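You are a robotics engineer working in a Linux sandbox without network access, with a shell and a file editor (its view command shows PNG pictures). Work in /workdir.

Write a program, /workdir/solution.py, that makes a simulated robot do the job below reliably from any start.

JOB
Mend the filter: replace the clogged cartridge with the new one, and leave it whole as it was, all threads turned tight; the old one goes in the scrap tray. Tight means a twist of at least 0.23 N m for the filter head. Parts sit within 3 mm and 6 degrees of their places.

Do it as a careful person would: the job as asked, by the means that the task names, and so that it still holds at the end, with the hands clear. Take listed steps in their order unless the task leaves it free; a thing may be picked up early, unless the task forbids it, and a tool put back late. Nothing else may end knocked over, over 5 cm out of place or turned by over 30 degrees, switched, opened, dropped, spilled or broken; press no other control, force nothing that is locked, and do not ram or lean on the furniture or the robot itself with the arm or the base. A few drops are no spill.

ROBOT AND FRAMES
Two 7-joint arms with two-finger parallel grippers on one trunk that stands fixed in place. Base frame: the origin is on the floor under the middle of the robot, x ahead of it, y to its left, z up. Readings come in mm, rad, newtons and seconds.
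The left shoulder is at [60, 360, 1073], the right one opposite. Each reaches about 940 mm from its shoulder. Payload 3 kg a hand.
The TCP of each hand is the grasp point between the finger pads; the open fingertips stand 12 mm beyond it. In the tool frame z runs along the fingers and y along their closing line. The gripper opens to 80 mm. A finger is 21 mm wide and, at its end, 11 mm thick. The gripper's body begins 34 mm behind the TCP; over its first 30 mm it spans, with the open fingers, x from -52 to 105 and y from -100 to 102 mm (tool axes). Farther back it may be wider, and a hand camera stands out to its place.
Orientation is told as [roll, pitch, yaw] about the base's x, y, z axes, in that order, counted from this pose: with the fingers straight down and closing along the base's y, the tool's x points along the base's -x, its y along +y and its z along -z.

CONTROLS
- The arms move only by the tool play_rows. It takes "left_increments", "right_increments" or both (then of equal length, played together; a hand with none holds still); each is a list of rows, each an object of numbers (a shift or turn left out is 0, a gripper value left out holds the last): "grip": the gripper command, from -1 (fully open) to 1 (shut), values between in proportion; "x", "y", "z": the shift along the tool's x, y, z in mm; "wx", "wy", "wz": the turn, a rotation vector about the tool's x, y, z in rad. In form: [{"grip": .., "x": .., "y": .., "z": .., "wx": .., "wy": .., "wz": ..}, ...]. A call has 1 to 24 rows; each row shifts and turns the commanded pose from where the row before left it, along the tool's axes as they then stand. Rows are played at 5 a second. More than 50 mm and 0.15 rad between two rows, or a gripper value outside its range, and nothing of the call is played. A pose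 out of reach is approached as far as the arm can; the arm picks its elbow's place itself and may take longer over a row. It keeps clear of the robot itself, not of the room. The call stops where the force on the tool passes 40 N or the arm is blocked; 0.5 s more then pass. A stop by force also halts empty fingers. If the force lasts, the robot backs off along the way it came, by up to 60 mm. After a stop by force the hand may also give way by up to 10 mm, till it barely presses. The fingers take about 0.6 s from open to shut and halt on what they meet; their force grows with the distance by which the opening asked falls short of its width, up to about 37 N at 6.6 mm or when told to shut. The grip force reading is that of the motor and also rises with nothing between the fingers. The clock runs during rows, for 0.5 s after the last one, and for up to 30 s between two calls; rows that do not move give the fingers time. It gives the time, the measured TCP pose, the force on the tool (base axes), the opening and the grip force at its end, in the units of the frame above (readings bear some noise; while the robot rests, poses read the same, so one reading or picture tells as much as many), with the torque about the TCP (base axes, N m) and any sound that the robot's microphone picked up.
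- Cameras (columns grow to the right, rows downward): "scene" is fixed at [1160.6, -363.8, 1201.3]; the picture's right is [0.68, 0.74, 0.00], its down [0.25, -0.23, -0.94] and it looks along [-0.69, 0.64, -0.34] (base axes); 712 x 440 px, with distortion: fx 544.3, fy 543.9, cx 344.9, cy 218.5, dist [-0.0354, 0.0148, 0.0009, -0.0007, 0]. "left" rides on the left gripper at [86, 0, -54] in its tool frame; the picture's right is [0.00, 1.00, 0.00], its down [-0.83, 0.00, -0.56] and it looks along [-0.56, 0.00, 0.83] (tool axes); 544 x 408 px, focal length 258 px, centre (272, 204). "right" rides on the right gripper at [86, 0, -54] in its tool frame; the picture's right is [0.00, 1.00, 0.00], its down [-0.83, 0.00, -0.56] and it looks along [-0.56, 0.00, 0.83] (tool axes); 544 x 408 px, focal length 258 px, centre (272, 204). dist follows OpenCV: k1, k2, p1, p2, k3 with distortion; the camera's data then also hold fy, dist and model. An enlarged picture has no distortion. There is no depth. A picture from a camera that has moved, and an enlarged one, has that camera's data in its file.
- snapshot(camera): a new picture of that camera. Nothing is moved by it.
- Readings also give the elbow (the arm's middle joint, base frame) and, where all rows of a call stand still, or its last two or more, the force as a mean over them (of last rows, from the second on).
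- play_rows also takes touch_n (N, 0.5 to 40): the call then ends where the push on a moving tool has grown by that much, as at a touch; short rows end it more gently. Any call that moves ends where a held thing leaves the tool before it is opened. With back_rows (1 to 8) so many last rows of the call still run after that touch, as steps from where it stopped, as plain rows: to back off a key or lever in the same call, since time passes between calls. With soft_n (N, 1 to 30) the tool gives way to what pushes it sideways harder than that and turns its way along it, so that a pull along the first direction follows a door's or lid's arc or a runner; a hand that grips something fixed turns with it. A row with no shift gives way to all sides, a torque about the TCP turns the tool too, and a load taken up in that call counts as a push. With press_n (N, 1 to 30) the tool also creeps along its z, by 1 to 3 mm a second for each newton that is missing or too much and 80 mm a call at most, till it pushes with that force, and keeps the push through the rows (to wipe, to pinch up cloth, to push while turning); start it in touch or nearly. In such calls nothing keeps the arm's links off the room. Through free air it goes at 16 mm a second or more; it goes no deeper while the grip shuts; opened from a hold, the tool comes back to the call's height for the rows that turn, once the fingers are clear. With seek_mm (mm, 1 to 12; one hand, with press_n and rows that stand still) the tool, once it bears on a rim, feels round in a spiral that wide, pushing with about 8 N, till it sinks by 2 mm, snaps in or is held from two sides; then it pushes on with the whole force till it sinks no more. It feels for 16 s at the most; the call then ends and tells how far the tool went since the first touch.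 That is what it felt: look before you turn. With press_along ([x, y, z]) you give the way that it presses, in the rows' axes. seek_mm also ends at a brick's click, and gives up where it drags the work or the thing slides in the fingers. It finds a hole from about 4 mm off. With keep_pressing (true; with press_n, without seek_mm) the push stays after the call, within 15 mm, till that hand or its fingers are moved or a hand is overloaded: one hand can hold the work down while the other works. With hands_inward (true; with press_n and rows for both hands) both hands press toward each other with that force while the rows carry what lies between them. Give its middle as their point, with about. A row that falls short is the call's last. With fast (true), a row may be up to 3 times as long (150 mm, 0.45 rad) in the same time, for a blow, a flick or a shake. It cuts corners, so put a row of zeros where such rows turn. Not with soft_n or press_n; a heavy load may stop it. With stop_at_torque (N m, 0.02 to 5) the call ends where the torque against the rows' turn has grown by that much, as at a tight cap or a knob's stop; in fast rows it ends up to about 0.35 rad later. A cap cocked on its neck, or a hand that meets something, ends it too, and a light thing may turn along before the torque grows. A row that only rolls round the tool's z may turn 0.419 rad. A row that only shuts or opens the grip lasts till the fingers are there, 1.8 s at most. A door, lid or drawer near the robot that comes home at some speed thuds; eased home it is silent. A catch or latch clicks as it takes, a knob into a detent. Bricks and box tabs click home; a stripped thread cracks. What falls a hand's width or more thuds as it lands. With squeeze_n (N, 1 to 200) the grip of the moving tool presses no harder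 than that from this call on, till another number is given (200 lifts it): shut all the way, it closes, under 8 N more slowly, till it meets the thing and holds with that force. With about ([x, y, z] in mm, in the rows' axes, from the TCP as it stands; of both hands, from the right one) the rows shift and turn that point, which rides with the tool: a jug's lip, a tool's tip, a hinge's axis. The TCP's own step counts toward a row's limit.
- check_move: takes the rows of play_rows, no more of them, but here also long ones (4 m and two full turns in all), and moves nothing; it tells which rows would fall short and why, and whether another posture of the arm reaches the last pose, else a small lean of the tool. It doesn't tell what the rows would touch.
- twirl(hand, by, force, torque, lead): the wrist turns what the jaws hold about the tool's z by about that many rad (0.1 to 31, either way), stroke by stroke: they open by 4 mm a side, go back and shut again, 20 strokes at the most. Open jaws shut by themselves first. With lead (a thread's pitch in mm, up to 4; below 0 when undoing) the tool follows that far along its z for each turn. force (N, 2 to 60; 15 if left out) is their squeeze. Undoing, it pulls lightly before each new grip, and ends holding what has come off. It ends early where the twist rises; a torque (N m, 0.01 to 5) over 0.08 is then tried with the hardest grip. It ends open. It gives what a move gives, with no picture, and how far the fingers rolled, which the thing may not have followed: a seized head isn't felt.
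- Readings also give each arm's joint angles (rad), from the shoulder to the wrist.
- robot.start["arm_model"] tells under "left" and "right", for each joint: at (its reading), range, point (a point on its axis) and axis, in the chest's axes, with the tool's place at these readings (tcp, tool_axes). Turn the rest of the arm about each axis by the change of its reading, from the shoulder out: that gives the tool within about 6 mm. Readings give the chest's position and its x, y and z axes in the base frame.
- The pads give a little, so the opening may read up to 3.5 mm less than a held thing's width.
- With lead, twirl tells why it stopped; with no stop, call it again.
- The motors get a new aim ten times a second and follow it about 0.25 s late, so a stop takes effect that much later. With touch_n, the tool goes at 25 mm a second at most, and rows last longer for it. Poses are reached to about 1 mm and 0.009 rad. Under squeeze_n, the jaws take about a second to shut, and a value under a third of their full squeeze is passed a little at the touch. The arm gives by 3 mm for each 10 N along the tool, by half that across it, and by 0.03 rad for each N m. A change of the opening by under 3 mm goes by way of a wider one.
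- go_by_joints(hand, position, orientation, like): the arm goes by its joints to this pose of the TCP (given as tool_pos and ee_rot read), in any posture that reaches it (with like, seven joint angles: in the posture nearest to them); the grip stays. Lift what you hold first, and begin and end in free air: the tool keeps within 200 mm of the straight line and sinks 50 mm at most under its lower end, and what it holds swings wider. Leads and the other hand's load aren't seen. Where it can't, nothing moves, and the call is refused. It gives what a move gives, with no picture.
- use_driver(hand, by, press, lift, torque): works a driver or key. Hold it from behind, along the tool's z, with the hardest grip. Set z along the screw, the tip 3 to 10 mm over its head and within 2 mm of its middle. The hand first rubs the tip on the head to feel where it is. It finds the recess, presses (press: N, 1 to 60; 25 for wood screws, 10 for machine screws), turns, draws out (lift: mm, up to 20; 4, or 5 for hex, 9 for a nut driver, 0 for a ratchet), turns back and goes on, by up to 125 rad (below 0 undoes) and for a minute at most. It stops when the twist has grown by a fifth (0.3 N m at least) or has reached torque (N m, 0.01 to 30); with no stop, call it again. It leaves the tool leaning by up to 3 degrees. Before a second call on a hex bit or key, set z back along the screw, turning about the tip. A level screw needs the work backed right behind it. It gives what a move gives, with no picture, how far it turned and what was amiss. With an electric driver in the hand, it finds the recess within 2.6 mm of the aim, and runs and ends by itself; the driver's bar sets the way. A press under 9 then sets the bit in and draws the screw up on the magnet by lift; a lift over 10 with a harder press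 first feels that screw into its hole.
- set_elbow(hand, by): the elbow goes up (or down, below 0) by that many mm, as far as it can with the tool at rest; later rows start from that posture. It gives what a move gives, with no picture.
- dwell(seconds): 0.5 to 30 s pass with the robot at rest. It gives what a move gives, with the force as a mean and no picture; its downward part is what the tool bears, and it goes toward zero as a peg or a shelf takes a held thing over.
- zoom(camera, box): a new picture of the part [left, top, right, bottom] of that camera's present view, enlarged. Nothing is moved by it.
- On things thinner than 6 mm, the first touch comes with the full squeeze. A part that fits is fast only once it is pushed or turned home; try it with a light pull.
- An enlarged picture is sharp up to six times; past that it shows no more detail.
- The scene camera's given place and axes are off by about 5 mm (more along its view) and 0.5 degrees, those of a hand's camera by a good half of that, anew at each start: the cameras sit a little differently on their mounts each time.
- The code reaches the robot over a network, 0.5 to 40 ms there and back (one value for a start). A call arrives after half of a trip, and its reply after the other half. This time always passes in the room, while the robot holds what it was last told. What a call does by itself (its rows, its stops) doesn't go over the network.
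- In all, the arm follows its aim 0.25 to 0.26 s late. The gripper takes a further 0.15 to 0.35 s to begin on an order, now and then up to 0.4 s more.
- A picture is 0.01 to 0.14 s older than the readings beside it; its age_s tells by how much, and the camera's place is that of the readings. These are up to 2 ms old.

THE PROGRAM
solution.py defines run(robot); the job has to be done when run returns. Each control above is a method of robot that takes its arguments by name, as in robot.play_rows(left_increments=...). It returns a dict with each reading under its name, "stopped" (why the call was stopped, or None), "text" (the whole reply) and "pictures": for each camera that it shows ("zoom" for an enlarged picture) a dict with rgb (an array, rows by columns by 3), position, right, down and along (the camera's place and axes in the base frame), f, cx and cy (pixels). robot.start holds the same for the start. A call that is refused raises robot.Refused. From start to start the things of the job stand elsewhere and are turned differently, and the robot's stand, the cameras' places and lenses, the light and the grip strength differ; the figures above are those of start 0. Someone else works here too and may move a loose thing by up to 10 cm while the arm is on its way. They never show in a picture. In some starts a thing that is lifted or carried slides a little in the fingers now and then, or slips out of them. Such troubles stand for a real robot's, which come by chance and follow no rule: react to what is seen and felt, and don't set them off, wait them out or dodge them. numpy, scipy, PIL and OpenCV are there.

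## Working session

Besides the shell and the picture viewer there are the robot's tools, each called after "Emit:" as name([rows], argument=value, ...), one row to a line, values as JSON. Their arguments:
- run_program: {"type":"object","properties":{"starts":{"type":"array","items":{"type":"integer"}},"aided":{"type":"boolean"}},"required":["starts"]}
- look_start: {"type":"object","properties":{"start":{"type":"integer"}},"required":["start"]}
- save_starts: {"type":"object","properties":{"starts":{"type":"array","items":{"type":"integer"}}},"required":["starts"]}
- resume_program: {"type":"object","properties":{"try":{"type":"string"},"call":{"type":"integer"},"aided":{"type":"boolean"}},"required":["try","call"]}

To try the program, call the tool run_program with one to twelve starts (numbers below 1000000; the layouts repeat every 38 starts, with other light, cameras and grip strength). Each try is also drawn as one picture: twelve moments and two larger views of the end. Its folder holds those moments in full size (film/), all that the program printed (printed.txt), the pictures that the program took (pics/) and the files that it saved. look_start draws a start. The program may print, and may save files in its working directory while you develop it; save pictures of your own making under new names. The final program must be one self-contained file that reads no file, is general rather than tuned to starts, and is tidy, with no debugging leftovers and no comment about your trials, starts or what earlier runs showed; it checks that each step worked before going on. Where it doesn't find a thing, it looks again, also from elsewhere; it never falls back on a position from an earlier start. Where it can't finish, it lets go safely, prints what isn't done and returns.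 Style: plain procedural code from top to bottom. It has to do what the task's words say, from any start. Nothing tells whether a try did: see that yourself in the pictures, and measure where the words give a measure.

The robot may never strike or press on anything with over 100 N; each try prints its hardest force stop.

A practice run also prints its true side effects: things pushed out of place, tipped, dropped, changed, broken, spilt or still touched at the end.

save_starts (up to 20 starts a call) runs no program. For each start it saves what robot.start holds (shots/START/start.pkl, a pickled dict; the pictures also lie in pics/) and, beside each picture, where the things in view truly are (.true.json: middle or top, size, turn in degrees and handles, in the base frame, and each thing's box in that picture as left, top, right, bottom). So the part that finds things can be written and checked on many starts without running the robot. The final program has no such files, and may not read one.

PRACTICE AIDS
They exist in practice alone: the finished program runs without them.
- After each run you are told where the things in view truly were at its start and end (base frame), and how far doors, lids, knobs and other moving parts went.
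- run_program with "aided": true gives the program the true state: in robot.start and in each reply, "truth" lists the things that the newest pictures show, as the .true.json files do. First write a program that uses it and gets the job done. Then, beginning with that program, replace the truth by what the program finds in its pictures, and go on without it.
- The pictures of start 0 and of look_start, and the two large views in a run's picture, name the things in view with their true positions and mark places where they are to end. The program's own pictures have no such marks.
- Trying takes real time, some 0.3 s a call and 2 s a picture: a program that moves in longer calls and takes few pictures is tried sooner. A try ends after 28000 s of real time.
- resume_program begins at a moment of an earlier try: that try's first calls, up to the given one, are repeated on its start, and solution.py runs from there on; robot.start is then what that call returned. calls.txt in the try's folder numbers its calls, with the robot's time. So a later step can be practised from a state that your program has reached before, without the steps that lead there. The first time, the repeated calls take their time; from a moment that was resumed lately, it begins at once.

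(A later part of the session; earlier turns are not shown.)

```bash
cd /workdir && cat src/work.py
```

```text
# ---------------------------------------------------------------- taking and putting

def note_hold(st, parts):
    """Remember how these parts sit in the hand."""
    p, R = pose(st, st["out"])
    st["held"] = {name: (R.T @ (q - p), R.T @ Q) for name, (q, Q) in parts.items()}
    st["things"].update(parts)


def seize(st, name, p, R, opening, width):
    """Come down on the part with the tool at this pose, and shut the fingers on it."""
    hand = st["out"]
    if pose(st, hand)[0][2] > p[2] + 40:
        jaws(st, hand, opening)
        move(st, hand, p + 40 * UP, R, 15)
        if move(st, hand, p + 10 * UP, R, 5, touch_n=6):
            raise Trouble(f"the hand met something over the {TITLES[name]}")
    settle(st, hand, p + 10 * UP, R)
    # Astride the pipe, the fingertips find the top of the head.
    astride = opening == 40 and standing(st, name)
    touched = move(st, hand, p - 9 * astride * UP, R, 2, touch_n=4)
    if touched != astride and abs(pose(st, hand)[0][2] - p[2]) > 3:
        raise Trouble(f"the {TITLES[name]} isn't felt where it was seen")
    jaws(st, hand, 0)
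    if abs(st["now"][hand + "_opening"] - width) > 4:
        raise Trouble(f"the fingers missed the {TITLES[name]}")
    (here, axes), (q, Q) = pose(st, hand), st["things"][name]
    shift = axes[:, 1] * ((here - q) @ axes[:, 1]) + astride * (here[2] - p[2]) * UP
    if name in ("filter", "head") or not standing(st, name):
        Q = upright(wrap(heading(axes) - azimuth(Q[:, 0 if standing(st, name) else 2]), np.pi / 2)) @ Q
    parts = {other: (st["things"][other][0] + shift, st["things"][other][1]) for other in contents(st, name)}
    st.update(opening=opening, width=width)
    note_hold(st, {name: (q + shift, Q), **parts})


def release(st, by):
    st["held"] = {}
    jaws(st, st["out"], st["opening"])
    p, R = pose(st, st["out"])
    back = UP - R[:, 2]
    move(st, st["out"], p + by * back / back[2], R, 15)


def hover(st, name, q, Q):
    """Look at the part from above the place where it is to be taken. True if it hadn't moved."""
    p, R = st["things"][name]
    fly(st, st["out"], at(p + q - 30 * Q[:, 2], max(st["counter"] + 130, (p + q)[2] + 68)), Q)
    view = close_look(st, name)
    before = obstacles(st, [name])
    notice_moves(st, [view, picture(st, "scene")], [other for other in in_sight(st) if other != name])
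    return (apart(st["things"][name][0], p) < 10 and abs(st["things"][name][0][2] - p[2]) < 12
            and np.trace(R.T @ st["things"][name][1]) > 2.9 and np.array_equal(before, obstacles(st, [name])))


def seen_in_hand(st, view, name):
    """The held part's pose in the tool's frame as this view shows it, and whether it shows it well."""
    (p, R), look = pose(st, st["out"]), "pipe" if name in ("filter", "head") else name
    q, Q, share = fit(st, [view], look, *st["things"][name], [3, 3, 4, 0.1, 0.1, 0.05])
    return R.T @ (q - p), R.T @ Q, share > 0.45


def follow_slide(st, name, before, after):
    """Allow for how far the part has slid in the fingers between two looks. True if it has."""
    q, Q = st["held"][name]
    spin = after[1] @ before[1].T
    slid = after[0] + spin @ (q - before[0]), spin @ Q
    by = np.linalg.norm(placed(BALLS[name], *slid) - placed(BALLS[name], q, Q), axis=1).max()
    if not (before[2] and after[2] and by > 2.5):
        return False
    st["held"][name] = slid
    st["things"].update(in_hand(st))
    return True


def carry(st, p, R):
    hand = st["out"]
    poses = [pose(st, hand)]
    for number, (q, Q) in enumerate(route(st, p, R)):
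        poses += path(st, hand, poses[-1], [q], Q, 15 if number else 10)[1:]
        if number == 0:
            poses += poses[-1:]
    play(st, hand, rows_along(poses) + STILL)


def put(st, name, where, base):
    """Carry the held part to one of the goals that where gives, and set it down there by touch."""
    hand, goals = st["out"], where(st, name)
    before = seen_in_hand(st, picture(st, hand), name)
    for arrived in range(5):
        cost, p, R = best_goal(st, hand, pose(st, hand), st["things"][name], st["opening"], goals,
                               obstacles(st, [*st["held"], *base]))
        if cost == np.inf:
            raise Trouble(f"the {TITLES[name]} can't be put down from this hold")
        if arrived and apart(p, pose(st, hand)[0]) < 12 and np.trace(R.T @ pose(st, hand)[1]) > 2.95:
            break
        carry(st, p, R)
        view = picture(st, hand)
        after = seen_in_hand(st, view, name)
        if follow_slide(st, name, before, after):
            before = after
        if base:
            follow_base(st, view, base[0])
            goals = where(st, name)
    else:
        raise Trouble(f"the place for the {TITLES[name]} keeps changing")
    height = pose(st, hand)[0][2]
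    nudges = [np.zeros(3)] + [3 * level(k * np.pi / 3) for k in range(6) if "bowl" in base]
    for nudge in nudges:
        settle(st, hand, at(p + nudge, height), R)
        if not move(st, hand, p + nudge - 10 * UP, R, 3, touch_n=4):
            raise Trouble(f"nothing bears the {TITLES[name]}")
        if pose(st, hand)[0][2] < p[2] + 13:
            break
        height = pose(st, hand)[0][2] + 6
        rise(st, hand, 6)
    else:
        raise Trouble(f"something is in the way of the {TITLES[name]}")
    release(st, 65)
    jaws(st, hand, 80)
    view = picture(st, hand)
    if not locate(st, [view], name):
        raise Trouble(f"the {TITLES[name]} isn't where it was put")
    if name in ("old", "new") and "bowl" in base:
        follow_base(st, view, "bowl")


def follow_base(st, view, base):
    """Look again at the bowl or the tray; what stands in the bowl goes with it."""
    inside, before = set(contents(st, base)) - set(st["held"]), st["things"][base][0]
    if not locate(st, [view], base) and not sighting(st, [picture(st, "scene")], base, 0):
        raise Trouble(f"the {TITLES[base]} isn't where it was")
    if apart(st["things"][base][0], before) > 8:
        for name in inside:
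            st["things"][name] = at(st["things"][base][0], st["things"][name][0][2]), st["things"][name][1]


def plan_shift(st, name, where, base):
    """The part to move next, the way to take it, where to put it and what lies under it there.

    That is this part to its goal if it can be done, else to a halt, else a neighbour out of its way.
    """
    things = st["things"]
    moves = [(name, where, list(base))] if standing(st, name) or where is in_the_tray else []
    moves += [(name, out_of_the_way, [])] * (where is not out_of_the_way or not moves)
    moves += [(name, laid_ready, [])] * (not standing(st, name))
    distance = {other: apart(things[other][0], things[name][0]) for other in in_sight(st)
                if other != "tray" and other not in contents(st, "bowl") and standing(st, other)}
    moves += [(other, out_of_the_way, []) for other in sorted(distance, key=distance.get) if 15 < distance[other] < 180]
    for part, goal, under in moves:
        way = choose_way(st, part, goal(st, part), under)
        if way:
            return part, way, goal, under
    raise Trouble(f"there is no way to take the {TITLES[name]}")


def shift(st, name, where, base=()):
    """Take a part and put it at one of the goals that where gives, or do what brings that nearer."""
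    for _ in range(4):
        part, (q, Q, opening, width), goal, under = plan_shift(st, name, where, base)
        planned = st["things"][part][1]
        if hover(st, part, q, Q):
            p, R = st["things"][part]
            if part == "filter" and not st["home"]:
                st["home"] = p, R
            spin = upright(Rotation.from_matrix(R @ planned.T).as_rotvec()[2])
            st["balked"].append((p + spin @ q, spin @ Q))
            seize(st, part, *st["balked"][-1], opening, width)
            st.update(balked=[], missed=[])
            return put(st, part, goal, under)
    raise Trouble(f"the {TITLES[name]} keeps moving")


# ---------------------------------------------------------------- the thread

def take_pipe(st, name, middle, yaw):
    """Take the head by its pipe, right over the bowl's middle, with the tool at this yaw."""
    seize(st, name, at(middle, st["things"][name][0][2] + 2.3), attitude(yaw), 40, 24)


def clamp(st, name):
    """One hand holds the bowl from the front, the other the head's pipe from above."""
    things, counter = st["things"], st["counter"]
    p, R = things[name]
    turner = turners(st, p)[0][1]
    holder = OTHER[turner]
    park(st)
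    swing_to(st, holder, [410, 80 * SIDE[holder], counter + 120], HOLD, ELBOW_IN)
    st.update(holder=holder, out=turner)
    over = at(p - 60 * level(azimuth(p - shoulder(st, turner))), counter + 290)
    swing_to(st, turner, over, attitude(easy_yaw(st, turner, p)), ELBOW_OUT)
    move(st, holder, at(p - [100, 0, 0], counter + 70), HOLD)
    yaw = easy_yaw(st, turner, p) + wrap(azimuth(R[:, 0]) - easy_yaw(st, turner, p), np.pi)
    if not hover(st, name, np.zeros(3), attitude(yaw)):
        raise Trouble("something was moved")
    p = things[name][0]
    grasp = np.array([min(p[0] - 3, st["edge"] + 48), p[1], counter + 44])
    settle(st, holder, grasp - [57, 0, 0], HOLD, 30)
    if move(st, holder, grasp, HOLD, 5, touch_n=8):
        raise Trouble("the holding hand met something")
    settle(st, holder, grasp, HOLD)
    jaws(st, holder, 0)
    if abs(st["now"][holder + "_opening"] - 55) > 3:
        raise Trouble("the holding hand missed the bowl")
    close_look(st, name)
    p, R = things[name]
    middle = np.array([p[0], pose(st, holder)[0][1], counter + STANDS["bowl"]])
    take_pipe(st, name, middle, yaw + wrap(azimuth(R[:, 0]) - yaw, np.pi))
    if name == "filter":
        p, R = things.pop("filter")
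        things.update(head=(p, R), bowl=(p, R), old=(at(middle, counter + BOWL_FLOOR + STANDS["old"]), R))
        st.update(home=st["home"] or (p, R), held={"head": st["held"]["filter"]})
    things["bowl"] = middle, things["bowl"][1]


def unclamp(st):
    """The holding hand opens and draws back from the counter."""
    holder = st["holder"]
    jaws(st, holder, 80)
    p, R = pose(st, holder)
    if p[0] > st["edge"] - 30:
        move(st, holder, at([st["edge"] - 30, p[1]], p[2]), R, 15)
        move(st, holder, at([st["edge"] - 55, p[1]], st["counter"] + 74), R)
    move(st, holder, np.array([410, 80 * SIDE[holder], st["counter"] + 120]), HOLD)


def regrip(st):
    """Take the pipe anew, half a turn of the wrist toward the middle of its range."""
    release(st, 32)
    twist(st, -np.pi * np.sign(wrist(st)), 0.4)
    yaw, pipe = heading(pose(st, st["out"])[1]), azimuth(st["things"]["head"][1][:, 0])
    take_pipe(st, "head", st["things"]["bowl"][0], yaw + wrap(pipe - yaw, np.pi))


def twist(st, angle, step, pitch=0, **options):
    """Roll the tool, the undoing way for an angle above 0."""
    count = int(abs(angle) / step) + 1
    row = {"wz": float(-angle / count), "z": float(-angle / count * pitch / 2 / np.pi)}
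    return play(st, st["out"], [row] * count + STILL, **options)


def torque(st):
    """The twist between the two hands."""
    return (st["now"][st["out"] + "_moment"][2] - st["now"][st["holder"] + "_moment"][2]) / 2


def head_turned(st):
    """How far the head stands turned against the bowl from how it was."""
    return wrap(azimuth(st["things"]["head"][1][:, 0]) - azimuth(st["things"]["bowl"][1][:, 0]))


def thread_left(st):
    """How far the head is over its tight place."""
    return st["things"]["head"][0][2] - st["counter"] - STANDS["filter"]


def comes_off(st):
    """Whether the head follows a light pull. If it stays and its pipe slides in the fingers, take it anew."""
    hand, head = st["out"], st["things"]["head"]
    p, R = pose(st, hand)
    if not move(st, hand, p + 15 * UP, R, 1.5, touch_n=7):
        return True
    if pose(st, hand)[0][2] < p[2] + 6:
        move(st, hand, p, R, 3)
    else:
        release(st, 25)
        st["things"]["head"] = head
        take_pipe(st, "head", st["things"]["bowl"][0], heading(R))
    return False


def undo_thread(st):
    """Turn the head back, stroke by stroke, until it comes off."""
    for _ in range(13):
        if thread_left(st) > THREAD_DEPTH - 2 and comes_off(st):
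            return
        if wrist(st) > 0.7:
            regrip(st)
        twist(st, np.pi / 2 - wrist(st), 0.14, THREAD_PITCH)
    raise Trouble("the head doesn't come off")


def set_head_straight(st):
    """Turn the lifted head to stand on the bowl as it did, and lower it."""
    twist(st, wrap(wrist(st) - THREAD_SHORTFALL - head_turned(st)) - wrist(st), 0.14)
    p, R = pose(st, st["out"])
    move(st, st["out"], p - 25 * UP, R, 2, touch_n=4)


def nip_up(st):
    """Turn on in small steps for as long as the thread resists. True once it is tight.

    A tight head is turned a little further if that brings it to stand as it did.
    """
    torques = [0]
    while len(torques) < 5 or max(torques[-4:]) > 0.07 and len(torques) < 30:
        twist(st, -0.025, 0.02)
        torques.append(torque(st))
        if np.mean(torques[-2:]) > (TIGHTEST if head_turned(st) > 0 else TIGHT):
            return True
    return False


def tighten_thread(st):
    """Seat the head and turn it down until it is tight. True if it went all the way."""
    play(st, st["out"], STILL, press_n=6, seek_mm=5)
    for _ in range(22):
        if wrist(st) < -1.3:
            regrip(st)
        stopped = twist(st, max(-1.6, -1.6 - wrist(st)), 0.075, press_n=4, stop_at_torque=0.17)
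        if (stopped or torque(st) > 0.1) and nip_up(st):
            return thread_left(st) < 3.5
    raise Trouble("the head doesn't get tight")


def unscrew(st, name):
    clamp(st, name)
    undo_thread(st)
    unclamp(st)
    put(st, "head", out_of_the_way, [])


def screw_on(st):
    clamp(st, "head")
    for attempt in range(3):
        if attempt or abs(head_turned(st) + THREAD_SHORTFALL) > 0.11:
            undo_thread(st)
            set_head_straight(st)
        if tighten_thread(st) and (abs(head_turned(st)) < 0.09 or attempt):
            break
    else:
        raise Trouble("the head binds before it is down")
    release(st, 65)
    jaws(st, st["out"], 80)
    things = st["things"]
    things["filter"] = at(things.pop("bowl")[0], st["counter"] + STANDS["filter"]), things.pop("head")[1]
    del things["new"]
    unclamp(st)


# ---------------------------------------------------------------- the job

def at_home(st):
    (p, R), (_, q, Q) = st["things"]["filter"], back_home(st, "filter")[0]
    return apart(p, q) < 2 + st["homings"] and np.trace(R.T @ Q) > 1 + 2 * np.cos(0.05 + 0.02 * st["homings"])


def advance(st):
    """Do the next step of the job. False when none is left."""
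    things = st["things"]
    whole, mended = "filter" in things, "new" not in things
    fallen = [name for name in things if name != "old" and not standing(st, name)]
    if fallen:
        shift(st, fallen[0], out_of_the_way)
    elif whole and not mended:
        if not turners(st, things["filter"][0]):
            shift(st, "filter", at_the_edge)
        elif len(st["calibrated"]) < 2:
            calibrate(st, OTHER[st["calibrated"][0]])
        else:
            unscrew(st, "filter")
    elif capped(st):
        if not turners(st, things["head"][0]):
            shift(st, "head", out_of_the_way)
        elif "new" in contents(st, "bowl"):
            screw_on(st)
        else:
            unscrew(st, "head")
    elif "old" in things and not binned(st):
        shift(st, "old", in_the_tray, ["tray"])
    elif not whole:
        if not turners(st, things["bowl"][0]):
            shift(st, "bowl", at_the_edge)
        elif "new" not in contents(st, "bowl"):
            shift(st, "new", in_the_bowl, ["bowl"])
        else:
            shift(st, "head", on_the_bowl, ["bowl", "new"])
    elif not at_home(st):
        st["homings"] += 1
        shift(st, "filter", back_home)
    else:
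        return False
    return True


def let_go(st):
    """Put down whatever is held, and take the hands off everything."""
    hand = st["out"]
    if st["held"] and not st["holder"]:
        try:
            put(st, next(iter(st["held"])), out_of_the_way, [])
        except (Trouble, st["robot"].Refused):
            if st["held"]:
                p, R = pose(st, hand)
                move(st, hand, at(p, st["counter"] + 12), R, 3, touch_n=4)
    elif st["held"]:
        p, R = pose(st, hand)
        move(st, hand, at(p, st["counter"] + 12), R, 3, touch_n=4)
    st["held"] = {}
    if hand:
        jaws(st, hand, st["now"][hand + "_opening"] + 18)
        rise(st, hand, max(0, st["counter"] + TRAVEL_HEIGHT - pose(st, hand)[0][2]))
        jaws(st, hand, 80)
    if st["holder"]:
        unclamp(st)


def look_over(st):
    """Find every part anew. If the clogged cartridge is gone, the filter can still be mended."""
    for name in sorted(st["things"], key=lambda name: name != "head"):
        try:
            if name in in_sight(st):
                find(st, name)
        except Lost:
            if name != "old":
                raise
            del st["things"]["old"]


def left_undone(st):
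    things = st["things"]
    if st["bare"] is None or "filter" in things and "new" in things:
        return ["the cartridge is not replaced"]
    checks = {"the clogged cartridge is not in the scrap tray": binned(st),
              "the filter is not screwed shut on the new cartridge": "filter" in things,
              "the filter is not back in its place": "filter" in things and at_home(st)}
    return [text for text, done in checks.items() if not done]


def run(robot):
    st = dict(robot=robot, now=robot.start, mount={camera: np.zeros(6) for camera in ("scene", *SIDE)}, calibrated=[],
              counter=None, edge=None, ends=None, bare=None, views=[], things={}, home=None, homings=0,
              out=None, holder=None, held={}, opening=80, width=0, balked=[], missed=[])
    troubles = 0
    for _ in range(60):
        try:
            if troubles:
                let_go(st)
            if st["bare"] is None:
                survey(st)
            elif troubles:
                look_over(st)
            if not advance(st):
                look_over(st)
                if not advance(st):
                    break
            troubles = 0
        except (Trouble, robot.Refused) as trouble:
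            print("Trouble:", trouble)
            troubles += 1
            if troubles > 7:
                break
    for text in left_undone(st):
        print("Not done:", text)
    try:
        if troubles:
            let_go(st)
        park(st)
    except (Trouble, robot.Refused) as trouble:
        print("The hands are not parked:", trouble)
```

```bash
cd /workdir && cat src/parts.py src/vis.py src/find.py
```

```text
# ---------------------------------------------------------------- the parts

# A part's pose is its middle and its axes: z up when it stands, x along the pipe or the tray.
# The middle of the head, and of the whole filter, is that of the cross pipe.
TITLES = {"filter": "filter", "head": "filter head", "bowl": "bowl", "old": "clogged cartridge",
          "new": "new cartridge", "tray": "scrap tray"}
STANDS = {"filter": 121, "head": 56, "bowl": 39, "old": 50, "new": 50, "tray": 12.5}
BOWL_FLOOR = 5
TRAY_FLOOR = 4
THREAD_PITCH = 3
THREAD_DEPTH = 8
THREAD_SHORTFALL = 0.06
TIGHT, TIGHTEST = 0.35, 0.46

# The room that a part takes, as balls (x, y, z, radius).
CARTRIDGE = [(0, 0, z, 21) for z in (-29, 0, 29)]
HEAD = [(0, 0, -27, 29), (-22, 0, 0, 12), (0, 0, 0, 12), (22, 0, 0, 12)]
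TRAY = [(x, y, 8.5, 4) for x in np.linspace(-67, 67, 12) for y in np.linspace(-47, 47, 9)
        if abs(x) > 66 or abs(y) > 46] + [(x, 0, -48, 40) for x in (-25, 25)]
BALLS = {"filter": HEAD + [(0, 0, -60, 28), (0, 0, -93, 28)], "head": HEAD,
         "bowl": [(0, 0, -11, 28), (0, 0, 11, 28)], "old": CARTRIDGE, "new": CARTRIDGE, "tray": TRAY}

# How the parts look: a hue, convex shapes with a stretch of z that lacks the hue, and the middles
# of the patches of that hue with their radius.
BRASS, OLIVE, GREEN = (36, 51), (47, 66), (125, 165)
PIPE_ENDS = [rings([(side * 24.6, 10.5), (side * 34, 10.5)])[:, ::-1] for side in (1, -1)]
TRAY_SHAPE = np.vstack([rings([(-12, 6), (12.5, 8)]) + [x, y, 0] for x in (-62, 62) for y in (-42, 42)])
LOOKS = {
    "pipe": dict(hue=BRASS, shapes=PIPE_ENDS, patches=[(-29, 0, 0), (29, 0, 0)], radius=9),
    "pipe end": dict(hue=BRASS, shapes=PIPE_ENDS[:1], patches=[(32, 0, 0)], radius=11),
    "bowl": dict(hue=(190, 210), shapes=[rings([(-39, 25), (-35, 27.5), (25, 27.7), (39, 25.7)])], bare=(-8, 22),
                 patches=[(0, 0, -25), (0, 0, 30)], radius=27),
    "new": dict(hue=GREEN, shapes=[rings([(-50, 21), (50, 21)])], bare=(-44, 44),
                patches=[(0, 0, -47), (0, 0, 47)], radius=18),
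    "old": dict(hue=(21, 66), shapes=[rings([(-50, 20.8), (50, 20.8)])],
                patches=[(0, 0, -30), (0, 0, 0), (0, 0, 30)], radius=24),
    "new cap": dict(hue=GREEN, shapes=[rings([(43, 21), (50, 21)])], patches=[(0, 0, 47)], radius=20),
    "old cap": dict(hue=OLIVE, shapes=[rings([(44, 20.8), (50, 20.8)])], patches=[(0, 0, 47)], radius=20),
    "tray": dict(hue=(-5, 20), shapes=[TRAY_SHAPE], patches=[(-22, 0, 0), (22, 0, 0)], radius=42),
}

# The ways a part may rest: its look, its height over what it stands on, its attitudes, how far the
# height and the tilt may differ from these, and the share of the outline that makes it certain.
HALF_TURN = np.arange(12) * np.pi / 12
ANY_YAW = [upright(yaw) for yaw in HALF_TURN]
ON_ITS_SIDE = [lying(yaw) for yaw in HALF_TURN]
EITHER_WAY = [lying(yaw + flip) for yaw in HALF_TURN for flip in (0, np.pi)]
ROLLED = [lying(yaw, roll) for yaw in HALF_TURN for roll in (0, -0.55, 0.55)]
ON_A_PIPE_END = ("pipe end", 34, [lying(0, np.pi / 2)], 1, 0.02, 0.7)
RESTS = {
    "filter": [("pipe", 121, ANY_YAW, 0.1, 0.005, 0.58), ("pipe", 29, ROLLED, 2, 0.15, 0.55), ON_A_PIPE_END],
    "head": [("pipe", 56, ANY_YAW, 0.1, 0.005, 0.58), ("pipe", 129, ANY_YAW, 2, 0.02, 0.58),
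             ("pipe", 12, [lying(yaw, 0, 2.29) for yaw in HALF_TURN], 1, 0.02, 0.55), ON_A_PIPE_END],
    "bowl": [("bowl", 39, [upright(0)], 0.1, 0.002, 0.42), ("bowl", 28, EITHER_WAY, 2, 0.1, 0.55)],
    "old": [("old cap", 50, [upright(0)], 0.1, 0.002, 0.68), ("old", 21, ON_ITS_SIDE, 0.2, 0.01, 0.65),
            ("old", 29, ON_ITS_SIDE, 4, 0.15, 0.73)],
    "new": [("new cap", 50, [upright(0)], 0.1, 0.002, 0.68), ("new", 21, ON_ITS_SIDE, 0.2, 0.01, 0.55),
            ("new", 29, ON_ITS_SIDE, 4, 0.15, 0.63)],
    "tray": [("tray", 12.5, ANY_YAW, 0.1, 0.002, 0.55)],
}

# How a fallen part is taken: the places along its axis, the opening to come with and its width there.
FALLEN = {"filter": ((-62, -35, -85), 80, 56), "head": ((-38, -30), 80, 58), "bowl": ((20, 0, -20), 80, 55),
          "old": ((0, 20, 39), 56, 41.5), "new": ((0, 20, 39), 56, 41.5)}


# ---------------------------------------------------------------- seeing

def prepare(picture, name):
    """A picture with its colours balanced against the pale counter."""
    rgb = cv2.GaussianBlur(picture["rgb"].astype(np.float32), (0, 0), 0.6)
    focal, centre = picture["f"], np.array([picture["cx"], picture["cy"]])
    if "dist" in picture:
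        lens = np.array([[focal, 0, centre[0]], [0, focal, centre[1]], [0, 0, 1]])
        rgb = cv2.undistort(rgb, lens, np.array(picture["dist"], float))
    darkest = rgb.min(2)
    pale = (darkest >= np.percentile(darkest, 60)) & (rgb.max(2) < 252)
    white = np.median(rgb[pale], 0) if pale.any() else np.float32(255)
    return dict(name=name, hsv=cv2.cvtColor(rgb / white, cv2.COLOR_RGB2HSV), focal=focal, centre=centre - 0.5,
                place=np.array(picture["position"], float),
                axes=np.column_stack([picture[k] for k in ("right", "down", "along")]))


def project(view, points, mount):
    """Pixels of the points, and pixels to the mm there. mount corrects the camera's place and axes."""
    local = ((points - view["place"]) @ view["axes"] - mount[:3]) @ turn(mount[3:])
    scale = view["focal"] / np.maximum(local[..., 2], 1)
    return view["centre"] + local[..., :2] * scale[..., None], scale


def in_frame(view, pixels):
    return ((pixels > 1) & (pixels < np.array(view["hsv"].shape[1::-1]) - 2)).all(-1)


def colour_mask(view, look):
    hue, saturation, value = cv2.split(view["hsv"])
    low, high = LOOKS[look]["hue"]
    mask = ((hue - low) % 360 < high - low) & (saturation > 0.33) & (value > 0.08)
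    return mask.astype(np.float32)


def patchiness(view, sums, points, radius, mount):
    """How much more of the colour lies at each point than around it."""
    pixels, scale = project(view, points, mount)
    limit = np.array(sums.shape[::-1]) - 1

    def box(half):
        half = np.maximum(half * scale, 1)[:, None]
        (x0, y0), (x1, y1) = (np.clip(np.rint(pixels + 0.5 + s * half), 0, limit).astype(int).T for s in (-1, 1))
        return sums[y1, x1] - sums[y0, x1] - sums[y1, x0] + sums[y0, x0], (x1 - x0) * (y1 - y0) + 1.0

    (core, core_area), (near, near_area), (far, far_area) = (box(k * radius) for k in (0.7, 1.1, 1.7))
    return np.maximum(core / core_area - (far - near) / (far_area - near_area + 1), 0) * in_frame(view, pixels)


def guesses(st, views, look, heights, attitudes, middle, span):
    """The likeliest few poses within span of middle, each with its score."""
    radius = LOOKS[look]["radius"]
    grid = block(*[(m - span, m + span) for m in middle[:2]], (0, 0), radius / 2.5)
    sums = [cv2.integral(colour_mask(view, look)) for view in views]
    found = []
    for z in heights:
        for R in attitudes:
            score = sum(np.sqrt(patchiness(view, s, grid + z * UP + R @ patch, radius, st["mount"][view["name"]]))
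                        for view, s in zip(views, sums) for patch in LOOKS[look]["patches"])
            for _ in range(3):
                best = score.argmax()
                found.append((score[best] / len(LOOKS[look]["patches"]), grid[best] + z * UP, R))
                score[apart(grid, grid[best]) < 3 * radius] = 0
    return sorted((guess for guess in found if guess[0] > 0.2), key=lambda guess: -guess[0])[:6]


def outline(view, look, shape, p, R, mount):
    """Points along the coloured stretches of the shape's outline, each with the outward way in the picture."""
    pixels, _ = project(view, p + shape @ R.T, mount)
    first = cv2.convexHull(pixels.astype(np.float32), returnPoints=False)[:, 0]
    second = np.roll(first, -1)
    sides = pixels[second] - pixels[first]
    ends = np.cumsum(np.r_[0, np.linalg.norm(sides, axis=1)])
    count = 160 // len(LOOKS[look]["shapes"])
    index, share = np.divmod(np.interp((np.arange(count) + 0.5) * ends[-1] / count, ends, np.arange(len(ends))), 1)
    index = index.astype(int)
    points = shape[first[index]] * (1 - share[:, None]) + shape[second[index]] * share[:, None]
    outward = sides[index][:, ::-1] * [1, -1] / np.diff(ends)[index, None]
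    low, high = LOOKS[look].get("bare", (0, 0))
    coloured = (points[:, 2] <= low) | (points[:, 2] >= high)
    if look == "pipe":
        # The pipe's end face mirrors what lies before it, so the rim toward the camera is left out.
        facing = np.clip((view["place"] - p) @ R[:, 0], shape[:, 0].min(), shape[:, 0].max())
        coloured = abs(points[:, 0] - facing) > 0.01
    return points[coloured], outward[coloured]


def trace(view, mask, look, p, R, mount, reach):
    """Points of the look's outline, each with the nearest edge of the colour across the outline."""
    outlines = [outline(view, look, shape, p, R, mount) for shape in LOOKS[look]["shapes"]]
    points, outward = map(np.vstack, zip(*outlines))
    pixels, scale = project(view, p + points @ R.T, mount)
    offsets = np.linspace(-1, 1, 33) * np.maximum(reach * scale, 2.0)[:, None]
    probes = pixels[:, None] + offsets[..., None] * outward[:, None]
    inside = map_coordinates(mask, [probes[..., 1], probes[..., 0]], order=1, mode="nearest") - 0.5
    falls = (inside[:, :-1] > 0) & (inside[:, 1:] <= 0)
    rows, nearest = np.arange(len(points)), np.where(falls, abs(offsets[:, :-1]), np.inf).argmin(1)
    seen = falls[rows, nearest] & in_frame(view, pixels)
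    before, after = inside[rows, nearest], inside[rows, nearest + 1]
    part = (before / np.maximum(before - after, 1e-6))[:, None]
    edges = probes[rows, nearest] * (1 - part) + probes[rows, nearest + 1] * part
    return points[seen], outward[seen], edges[seen], seen.mean() if len(seen) else 0.0


def fit(st, views, look, p, R, slack, calibrate=False):
    """Lay the shape's outline on the pictures. slack says how far the pose may be off (mm and rad).

    Returns the pose and the share of the outline that was found. With calibrate, the views are all
    from one camera, whose mount is corrected along with the pose.
    """
    masks = [cv2.GaussianBlur(colour_mask(view, look), (0, 0), 0.8) for view in views]
    slack = np.r_[slack, [2.5, 2.5, 5, 0.006, 0.006, 0.006] if calibrate else []]
    x = np.zeros(len(slack))

    def unpack(x):
        change = x * slack
        mounts = [change[6:] if calibrate else st["mount"][view["name"]] for view in views]
        return p + change[:3], turn(change[3:6]) @ R, mounts

    def misfit(x, traces, reach):
        q, Q, mounts = unpack(x)
        terms = [x]
        for view, mount, (points, outward, edges, _) in zip(views, mounts, traces):
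            pixels, scale = project(view, q + points @ Q.T, mount)
            error = ((pixels - edges) * outward).sum(1) / np.maximum(scale, 1)
            terms.append(np.arctan(error * 3 / reach) * reach / 3)
        return np.concatenate(terms)

    for reach in np.geomspace(6 + LOOKS[look]["radius"] / 2, 1.2, 7):
        q, Q, mounts = unpack(x)
        traces = [trace(view, mask, look, q, Q, mount, reach) for view, mask, mount in zip(views, masks, mounts)]
        x = least_squares(misfit, x, args=(traces, reach), max_nfev=6).x
    q, Q, mounts = unpack(x)
    if calibrate:
        st["mount"][views[0]["name"]] = mounts[0]
    return q, Q, np.mean([t[3] for t in traces])


# ---------------------------------------------------------------- finding things

def picture(st, camera):
    return prepare(st["robot"].snapshot(camera=camera)["pictures"][camera], camera)


def look_from(st, p, height, swing):
    """A picture from above p, or from as near there as the arm reaches."""
    hand = st["out"]
    p, R = at(p, st["counter"] + height), attitude(easy_yaw(st, hand, p) + swing * SIDE[hand])
    while stretch(st, hand, p, R) > REACH - 8:
        p -= 5 * level(azimuth(p - shoulder(st, hand)))
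    fly(st, hand, p, R)
    return picture(st, hand)


def sample(st, view, image, points):
    """The image's values where the view shows these points; not a number outside it."""
    pixels, _ = project(view, points, st["mount"][view["name"]])
    return map_coordinates(image, pixels.T[::-1], order=1, cval=np.nan)


def nearest_hand(st, p, hands):
    return min(hands, key=lambda hand: apart(p, shoulder(st, hand)))


def floor_under(st, name, p):
    """The height of what a part at p stands on."""
    things = st["things"]
    if name in ("old", "new") and "bowl" in things and apart(p, things["bowl"][0]) < 15:
        return st["counter"] + BOWL_FLOOR
    in_tray = name != "tray" and (abs((p - things["tray"][0]) @ things["tray"][1])[:2] < [60, 40]).all()
    return st["counter"] + TRAY_FLOOR * in_tray


def body_side(st, views, name, p, R, tipped):
    """The axes of a fallen part with this pipe: its body lies where the counter's plain top isn't seen."""
    body = rings([(z, radius) for z in range(-22, -STANDS[name], -6) for radius in (9, 18, 26)], 16)
    marks = [np.minimum(np.hypot(*np.gradient(view["hsv"][..., 2])) * 25, 1)
             + colour_mask(view, "bowl") * (name == "filter") for view in views]
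    options = [R @ turn([angle, 0, 0]) for angle in np.arange(0, 2 * np.pi, 0.03)]
    return max(options, key=lambda Q: -10 * abs(tilt(Q) - tipped) + sum(
        np.nan_to_num(sample(st, view, mark, p + body @ Q.T)).mean() for view, mark in zip(views, marks)))


def sighting(st, views, name, span):
    """The part's pose where it was last seen, or else within span of there; None if it isn't seen.

    That a part rests in another way than it did is believed only from two views. Among other
    things, or where a closer look has missed it, more of its outline must show.
    """
    last_p, last_R = st["things"][name]
    found = [(0, None, None, None)]

    def consider(rest, p, R, trust):
        look, height, attitudes, slack, lean, certain = rest
        p = at(p, floor_under(st, name, p) + height)
        p, R, share = fit(st, views, look, p, R, [10, 10, slack, lean, lean, 0.2])
        among_clutter = not trust and st["bare"] is not None and apart(st["bare"], p).min() > 45
        doubt = 0.17 * among_clutter + 0.1 * sum(apart(place, p) < 45 for place in st["missed"])
        found.append((share + trust - certain - doubt, p, R, tilt(attitudes[0])))

    same = min(RESTS[name], key=lambda rest: abs(st["counter"] + rest[1] - last_p[2])
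               + 50 * abs(tilt(rest[2][0]) - tilt(last_R)) + 30 * abs(abs(rest[2][0][2, 0]) - abs(last_R[2, 0])))
    consider(same, last_p, upright(azimuth(last_R[:, 0])) if tilt(same[2][0]) < 0.1 else last_R, 0.15)
    if span and found[-1][0] < 0.15:
        for rest in RESTS[name] if len(views) > 1 else [same]:
            for _, p, R in guesses(st, views, rest[0], [st["counter"] + rest[1]], rest[2], last_p, span):
                consider(rest, p, R, 0)
    _, p, R, tipped = max(found, key=lambda entry: entry[0])
    if p is None:
        return None
    if name in ("filter", "head") and tipped > 1:
        return p, body_side(st, views, name, p, R, tipped)
    spin = azimuth((R.T @ last_R)[:, 0])
    return p, R @ upright(spin if name in ("bowl", "old", "new") else np.pi * round(spin / np.pi))


def locate(st, views, name, span=130):
    """Bring the part's pose up to date from these views. True if it was found."""
    found = sighting(st, views, name, span)
    if found:
        st["things"][name] = found
    return bool(found)


def in_sight(st):
    """The parts that are neither held nor hidden under the head."""
    hidden = ["bowl", *contents(st, "bowl")] if capped(st) else []
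    return [name for name in st["things"] if name not in hidden and name not in st["held"]]


def notice_moves(st, views, names):
    """Check that these parts are still where they were, and follow any that has been moved.

    That a cartridge has left the bowl or the tray is believed only from the first view, the close one.
    """
    for name in names:
        stowed = name in contents(st, "bowl") or name == "old" and binned(st)
        if not any(sighting(st, [view], name, 0) for view in views):
            for view in views[:1] if stowed else views:
                found = sighting(st, [view], name, 130)
                if found and apart(found[0], st["things"][name][0]) > 15:
                    st["things"][name] = found
                    break


def close_look(st, name):
    """Locate the part from where the hand stands, or else from another side. Gives the view that shows it."""
    hand = st["out"]
    view = picture(st, hand)
    if locate(st, [view], name):
        return view
    p, R = pose(st, hand)
    swing = wrist(st) - 1.3 * np.sign(wrist(st))
    view = look_from(st, st["things"][name][0], TRAVEL_HEIGHT, swing * SIDE[hand])
    if not locate(st, [view], name):
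        st["missed"].append(st["things"][name][0])
        raise Trouble(f"the {TITLES[name]} isn't where it was")
    fly(st, hand, p, R)
    return view


def find(st, name):
    """Look at the part from above; if it isn't there, look from other sides and all along the counter."""
    last = st["things"][name][0]
    places = [(last, 215, 160), (last, 290, 300)]
    places += [(np.array([st["edge"] + 70, y, 0]), 330, 600) for y in (0, -300, 300)]
    for number, (place, height, span) in enumerate(places):
        use(st, nearest_hand(st, place, st["calibrated"]))
        views = []
        for swing in (0.78, -0.8) if number % 2 == 0 else (-1.6, 2.0):
            views.append(look_from(st, place, height, swing))
            if locate(st, views, name, span if len(views) > 1 or len(RESTS[name]) == 1 else 0):
                return views
    raise Lost(f"the {TITLES[name]} is nowhere to be seen")


def first_sight(st):
    """Roughly where the counter's top and the three things are."""
    views = [prepare(shot, camera) for camera, shot in st["robot"].start["pictures"].items()]
    for y in (250, 50, -150, None):
        middle, span = np.array([750, 0, 0]), 500
        trays = guesses(st, views, "tray", np.arange(600, 1000, 15), ANY_YAW[::3], middle, span)
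        counter = trays[0][1][2] - STANDS["tray"] if trays else 0
        bowls = guesses(st, views, "bowl", counter + np.arange(9, 70, 10), [upright(0)], middle, span)
        news = guesses(st, views, "new", counter + np.arange(20, 81, 10), [upright(0)], middle, span)
        if trays and bowls and news:
            st["counter"] = np.median([counter, bowls[0][1][2] - STANDS["bowl"], news[0][1][2] - STANDS["new"]])
            for name, found in (("tray", trays), ("filter", bowls), ("new", news)):
                st["things"][name] = at(found[0][1], st["counter"] + STANDS[name]), found[0][2]
            return
        if y is not None:
            hand = "left" if y > 100 else "right"
            move(st, hand, np.array([480, y + 150 * SIDE[hand], 1200]), attitude(0))
            views += [picture(st, hand), picture(st, "scene")]
    raise Trouble("the filter, the new cartridge and the scrap tray can't all be seen")


def feel_counter(st, hand):
    """Touch the top of the filter's pipe with shut fingers, to learn the counter's height."""
    p = st["things"]["filter"][0] + 24 * UP
    yaw = azimuth(p - shoulder(st, hand))
    lean = next((lean for lean in np.arange(0, 0.8, 0.1) if stretch(st, hand, p, attitude(yaw, lean)) < REACH), 0.8)
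    fly(st, hand, p + 50 * UP, attitude(yaw, lean))
    jaws(st, hand, 0)
    touched = move(st, hand, p - 20 * UP, attitude(yaw, lean), 2, touch_n=4)
    top = pose(st, hand)[0][2] - 12 - 5 * lean
    rise(st, hand, 50)
    jaws(st, hand, 80)
    if not touched:
        raise Trouble("the filter isn't felt where it was seen")
    st["counter"] = top - 12 - STANDS["filter"]


def calibrate(st, hand):
    """Look at the filter's pipe from three sides, to learn how this hand's camera sits."""
    use(st, hand)
    for _ in range(5):
        st["mount"][hand] = np.zeros(6)
        middle = st["things"]["filter"][0]
        views = [look_from(st, middle, TRAVEL_HEIGHT, swing) for swing in (2.1, 0, -2.1)]
        found = guesses(st, views, "pipe", middle[2] + np.arange(-30, 31, 6), ANY_YAW, middle, 140)
        if not found:
            break
        p, R, share = fit(st, views, "pipe", *found[0][1:], [10, 10, 10, 0.005, 0.005, 0.2], calibrate=True)
        yaw = azimuth(st["things"]["filter"][1][:, 0])
        st["things"]["filter"] = p, upright(yaw + wrap(azimuth(R[:, 0]) - yaw, np.pi))
        if share < 0.58 or apart(p, middle) > 40:
            continue
        if not st["calibrated"]:
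            st["counter"] = p[2] - STANDS["filter"]
            feel_counter(st, hand)
        p, R, share = fit(st, views, "pipe", at(p, st["counter"] + STANDS["filter"]), st["things"]["filter"][1],
                          [10, 10, 0.2, 0.005, 0.005, 0.2], calibrate=True)
        if share > 0.58:
            st["things"]["filter"] = p, R
            st["calibrated"].append(hand)
            return views
    raise Trouble("the filter's head can't be made out")


def front_edge(st, view, p):
    """Where the pale counter begins, seen from above it near p."""
    xs = np.arange(p[0] - 330, p[0] + 40)
    points = np.array([(x, p[1] + y, st["counter"]) for y in range(-120, 121, 15) for x in xs])
    value = sample(st, view, view["hsv"][..., 2], points).reshape(-1, len(xs))
    rises = [np.nan_to_num(np.roll(value, -k, 1) - np.roll(value, k, 1))[:, 12:-12] for k in (2, 12)]
    sharp, broad = np.median(rises, 1)
    if (sharp + broad).max() < 0.3:
        raise Trouble("the counter's edge can't be made out")
    return xs[12:-12][(sharp + broad).argmax()]


def side_end(st, hand):
    """Where the counter ends on this hand's side, if that is within reach."""
    view, side = prepare(st["robot"].start["pictures"][hand], hand), SIDE[hand]
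    ys = side * np.arange(max(side * p[1] for p, _ in st["things"].values()), 640, 2)
    points = np.array([(st["edge"] + x, y, st["counter"]) for x in range(15, 250, 10) for y in ys])
    value = sample(st, view, view["hsv"][..., 2], points).reshape(-1, len(ys))
    low, middle = np.percentile(np.nan_to_num(value[:, :-6] - value[:, 6:]), [30, 50], axis=0)
    return next(iter(ys[6:][(low > 0.08) & (middle > 0.15)]), ys[-1])


def bare_places(st, views):
    """Places on the counter with nothing round them but parts of the job."""
    xs, ys = st["edge"] + np.arange(10, 450, 10), np.arange(-600, 601, 10)
    cells = np.array([(x, y, st["counter"]) for x in xs for y in ys])
    colours = [[sample(st, view, view["hsv"][..., k], cells) for k in (1, 2)] for view in views]
    bare = np.any([(saturation < 0.2) & (value > 0.55) for saturation, value in colours], 0)
    bare = (bare | (clearance(cells, obstacles(st, [])[1:]) < 25)) & (inland(st, cells) > 0)
    return cells[binary_erosion(bare.reshape(len(xs), -1), np.ones((7, 7)), border_value=1).ravel()]


def survey(st):
    """Learn the counter and where everything stands on it."""
    if not st["calibrated"]:
        first_sight(st)
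        for hand in SIDE:
            st["out"] = hand
            park(st)
        st["views"] = calibrate(st, nearest_hand(st, st["things"]["filter"][0], SIDE))
    use(st, st["calibrated"][0])
    place = st["things"]["filter"][0] - [25, 0, 0]
    for _ in range(2):
        st["views"].append(look_from(st, place, 280, -0.8))
        st["edge"] = front_edge(st, st["views"][-1], place)
        place = np.array([st["edge"] + 50, np.clip(place[1], -80, 80), 0])
    st["views"] += find(st, "new") + find(st, "tray")
    park(st)
    scene = picture(st, "scene")
    if fit(st, [scene], "tray", *st["things"]["tray"], np.full(6, 1e-3), calibrate=True)[2] < 0.5:
        st["mount"]["scene"] = np.zeros(6)
    st["ends"] = side_end(st, "right"), side_end(st, "left")
    st["bare"] = bare_places(st, st["views"] + [scene])
```

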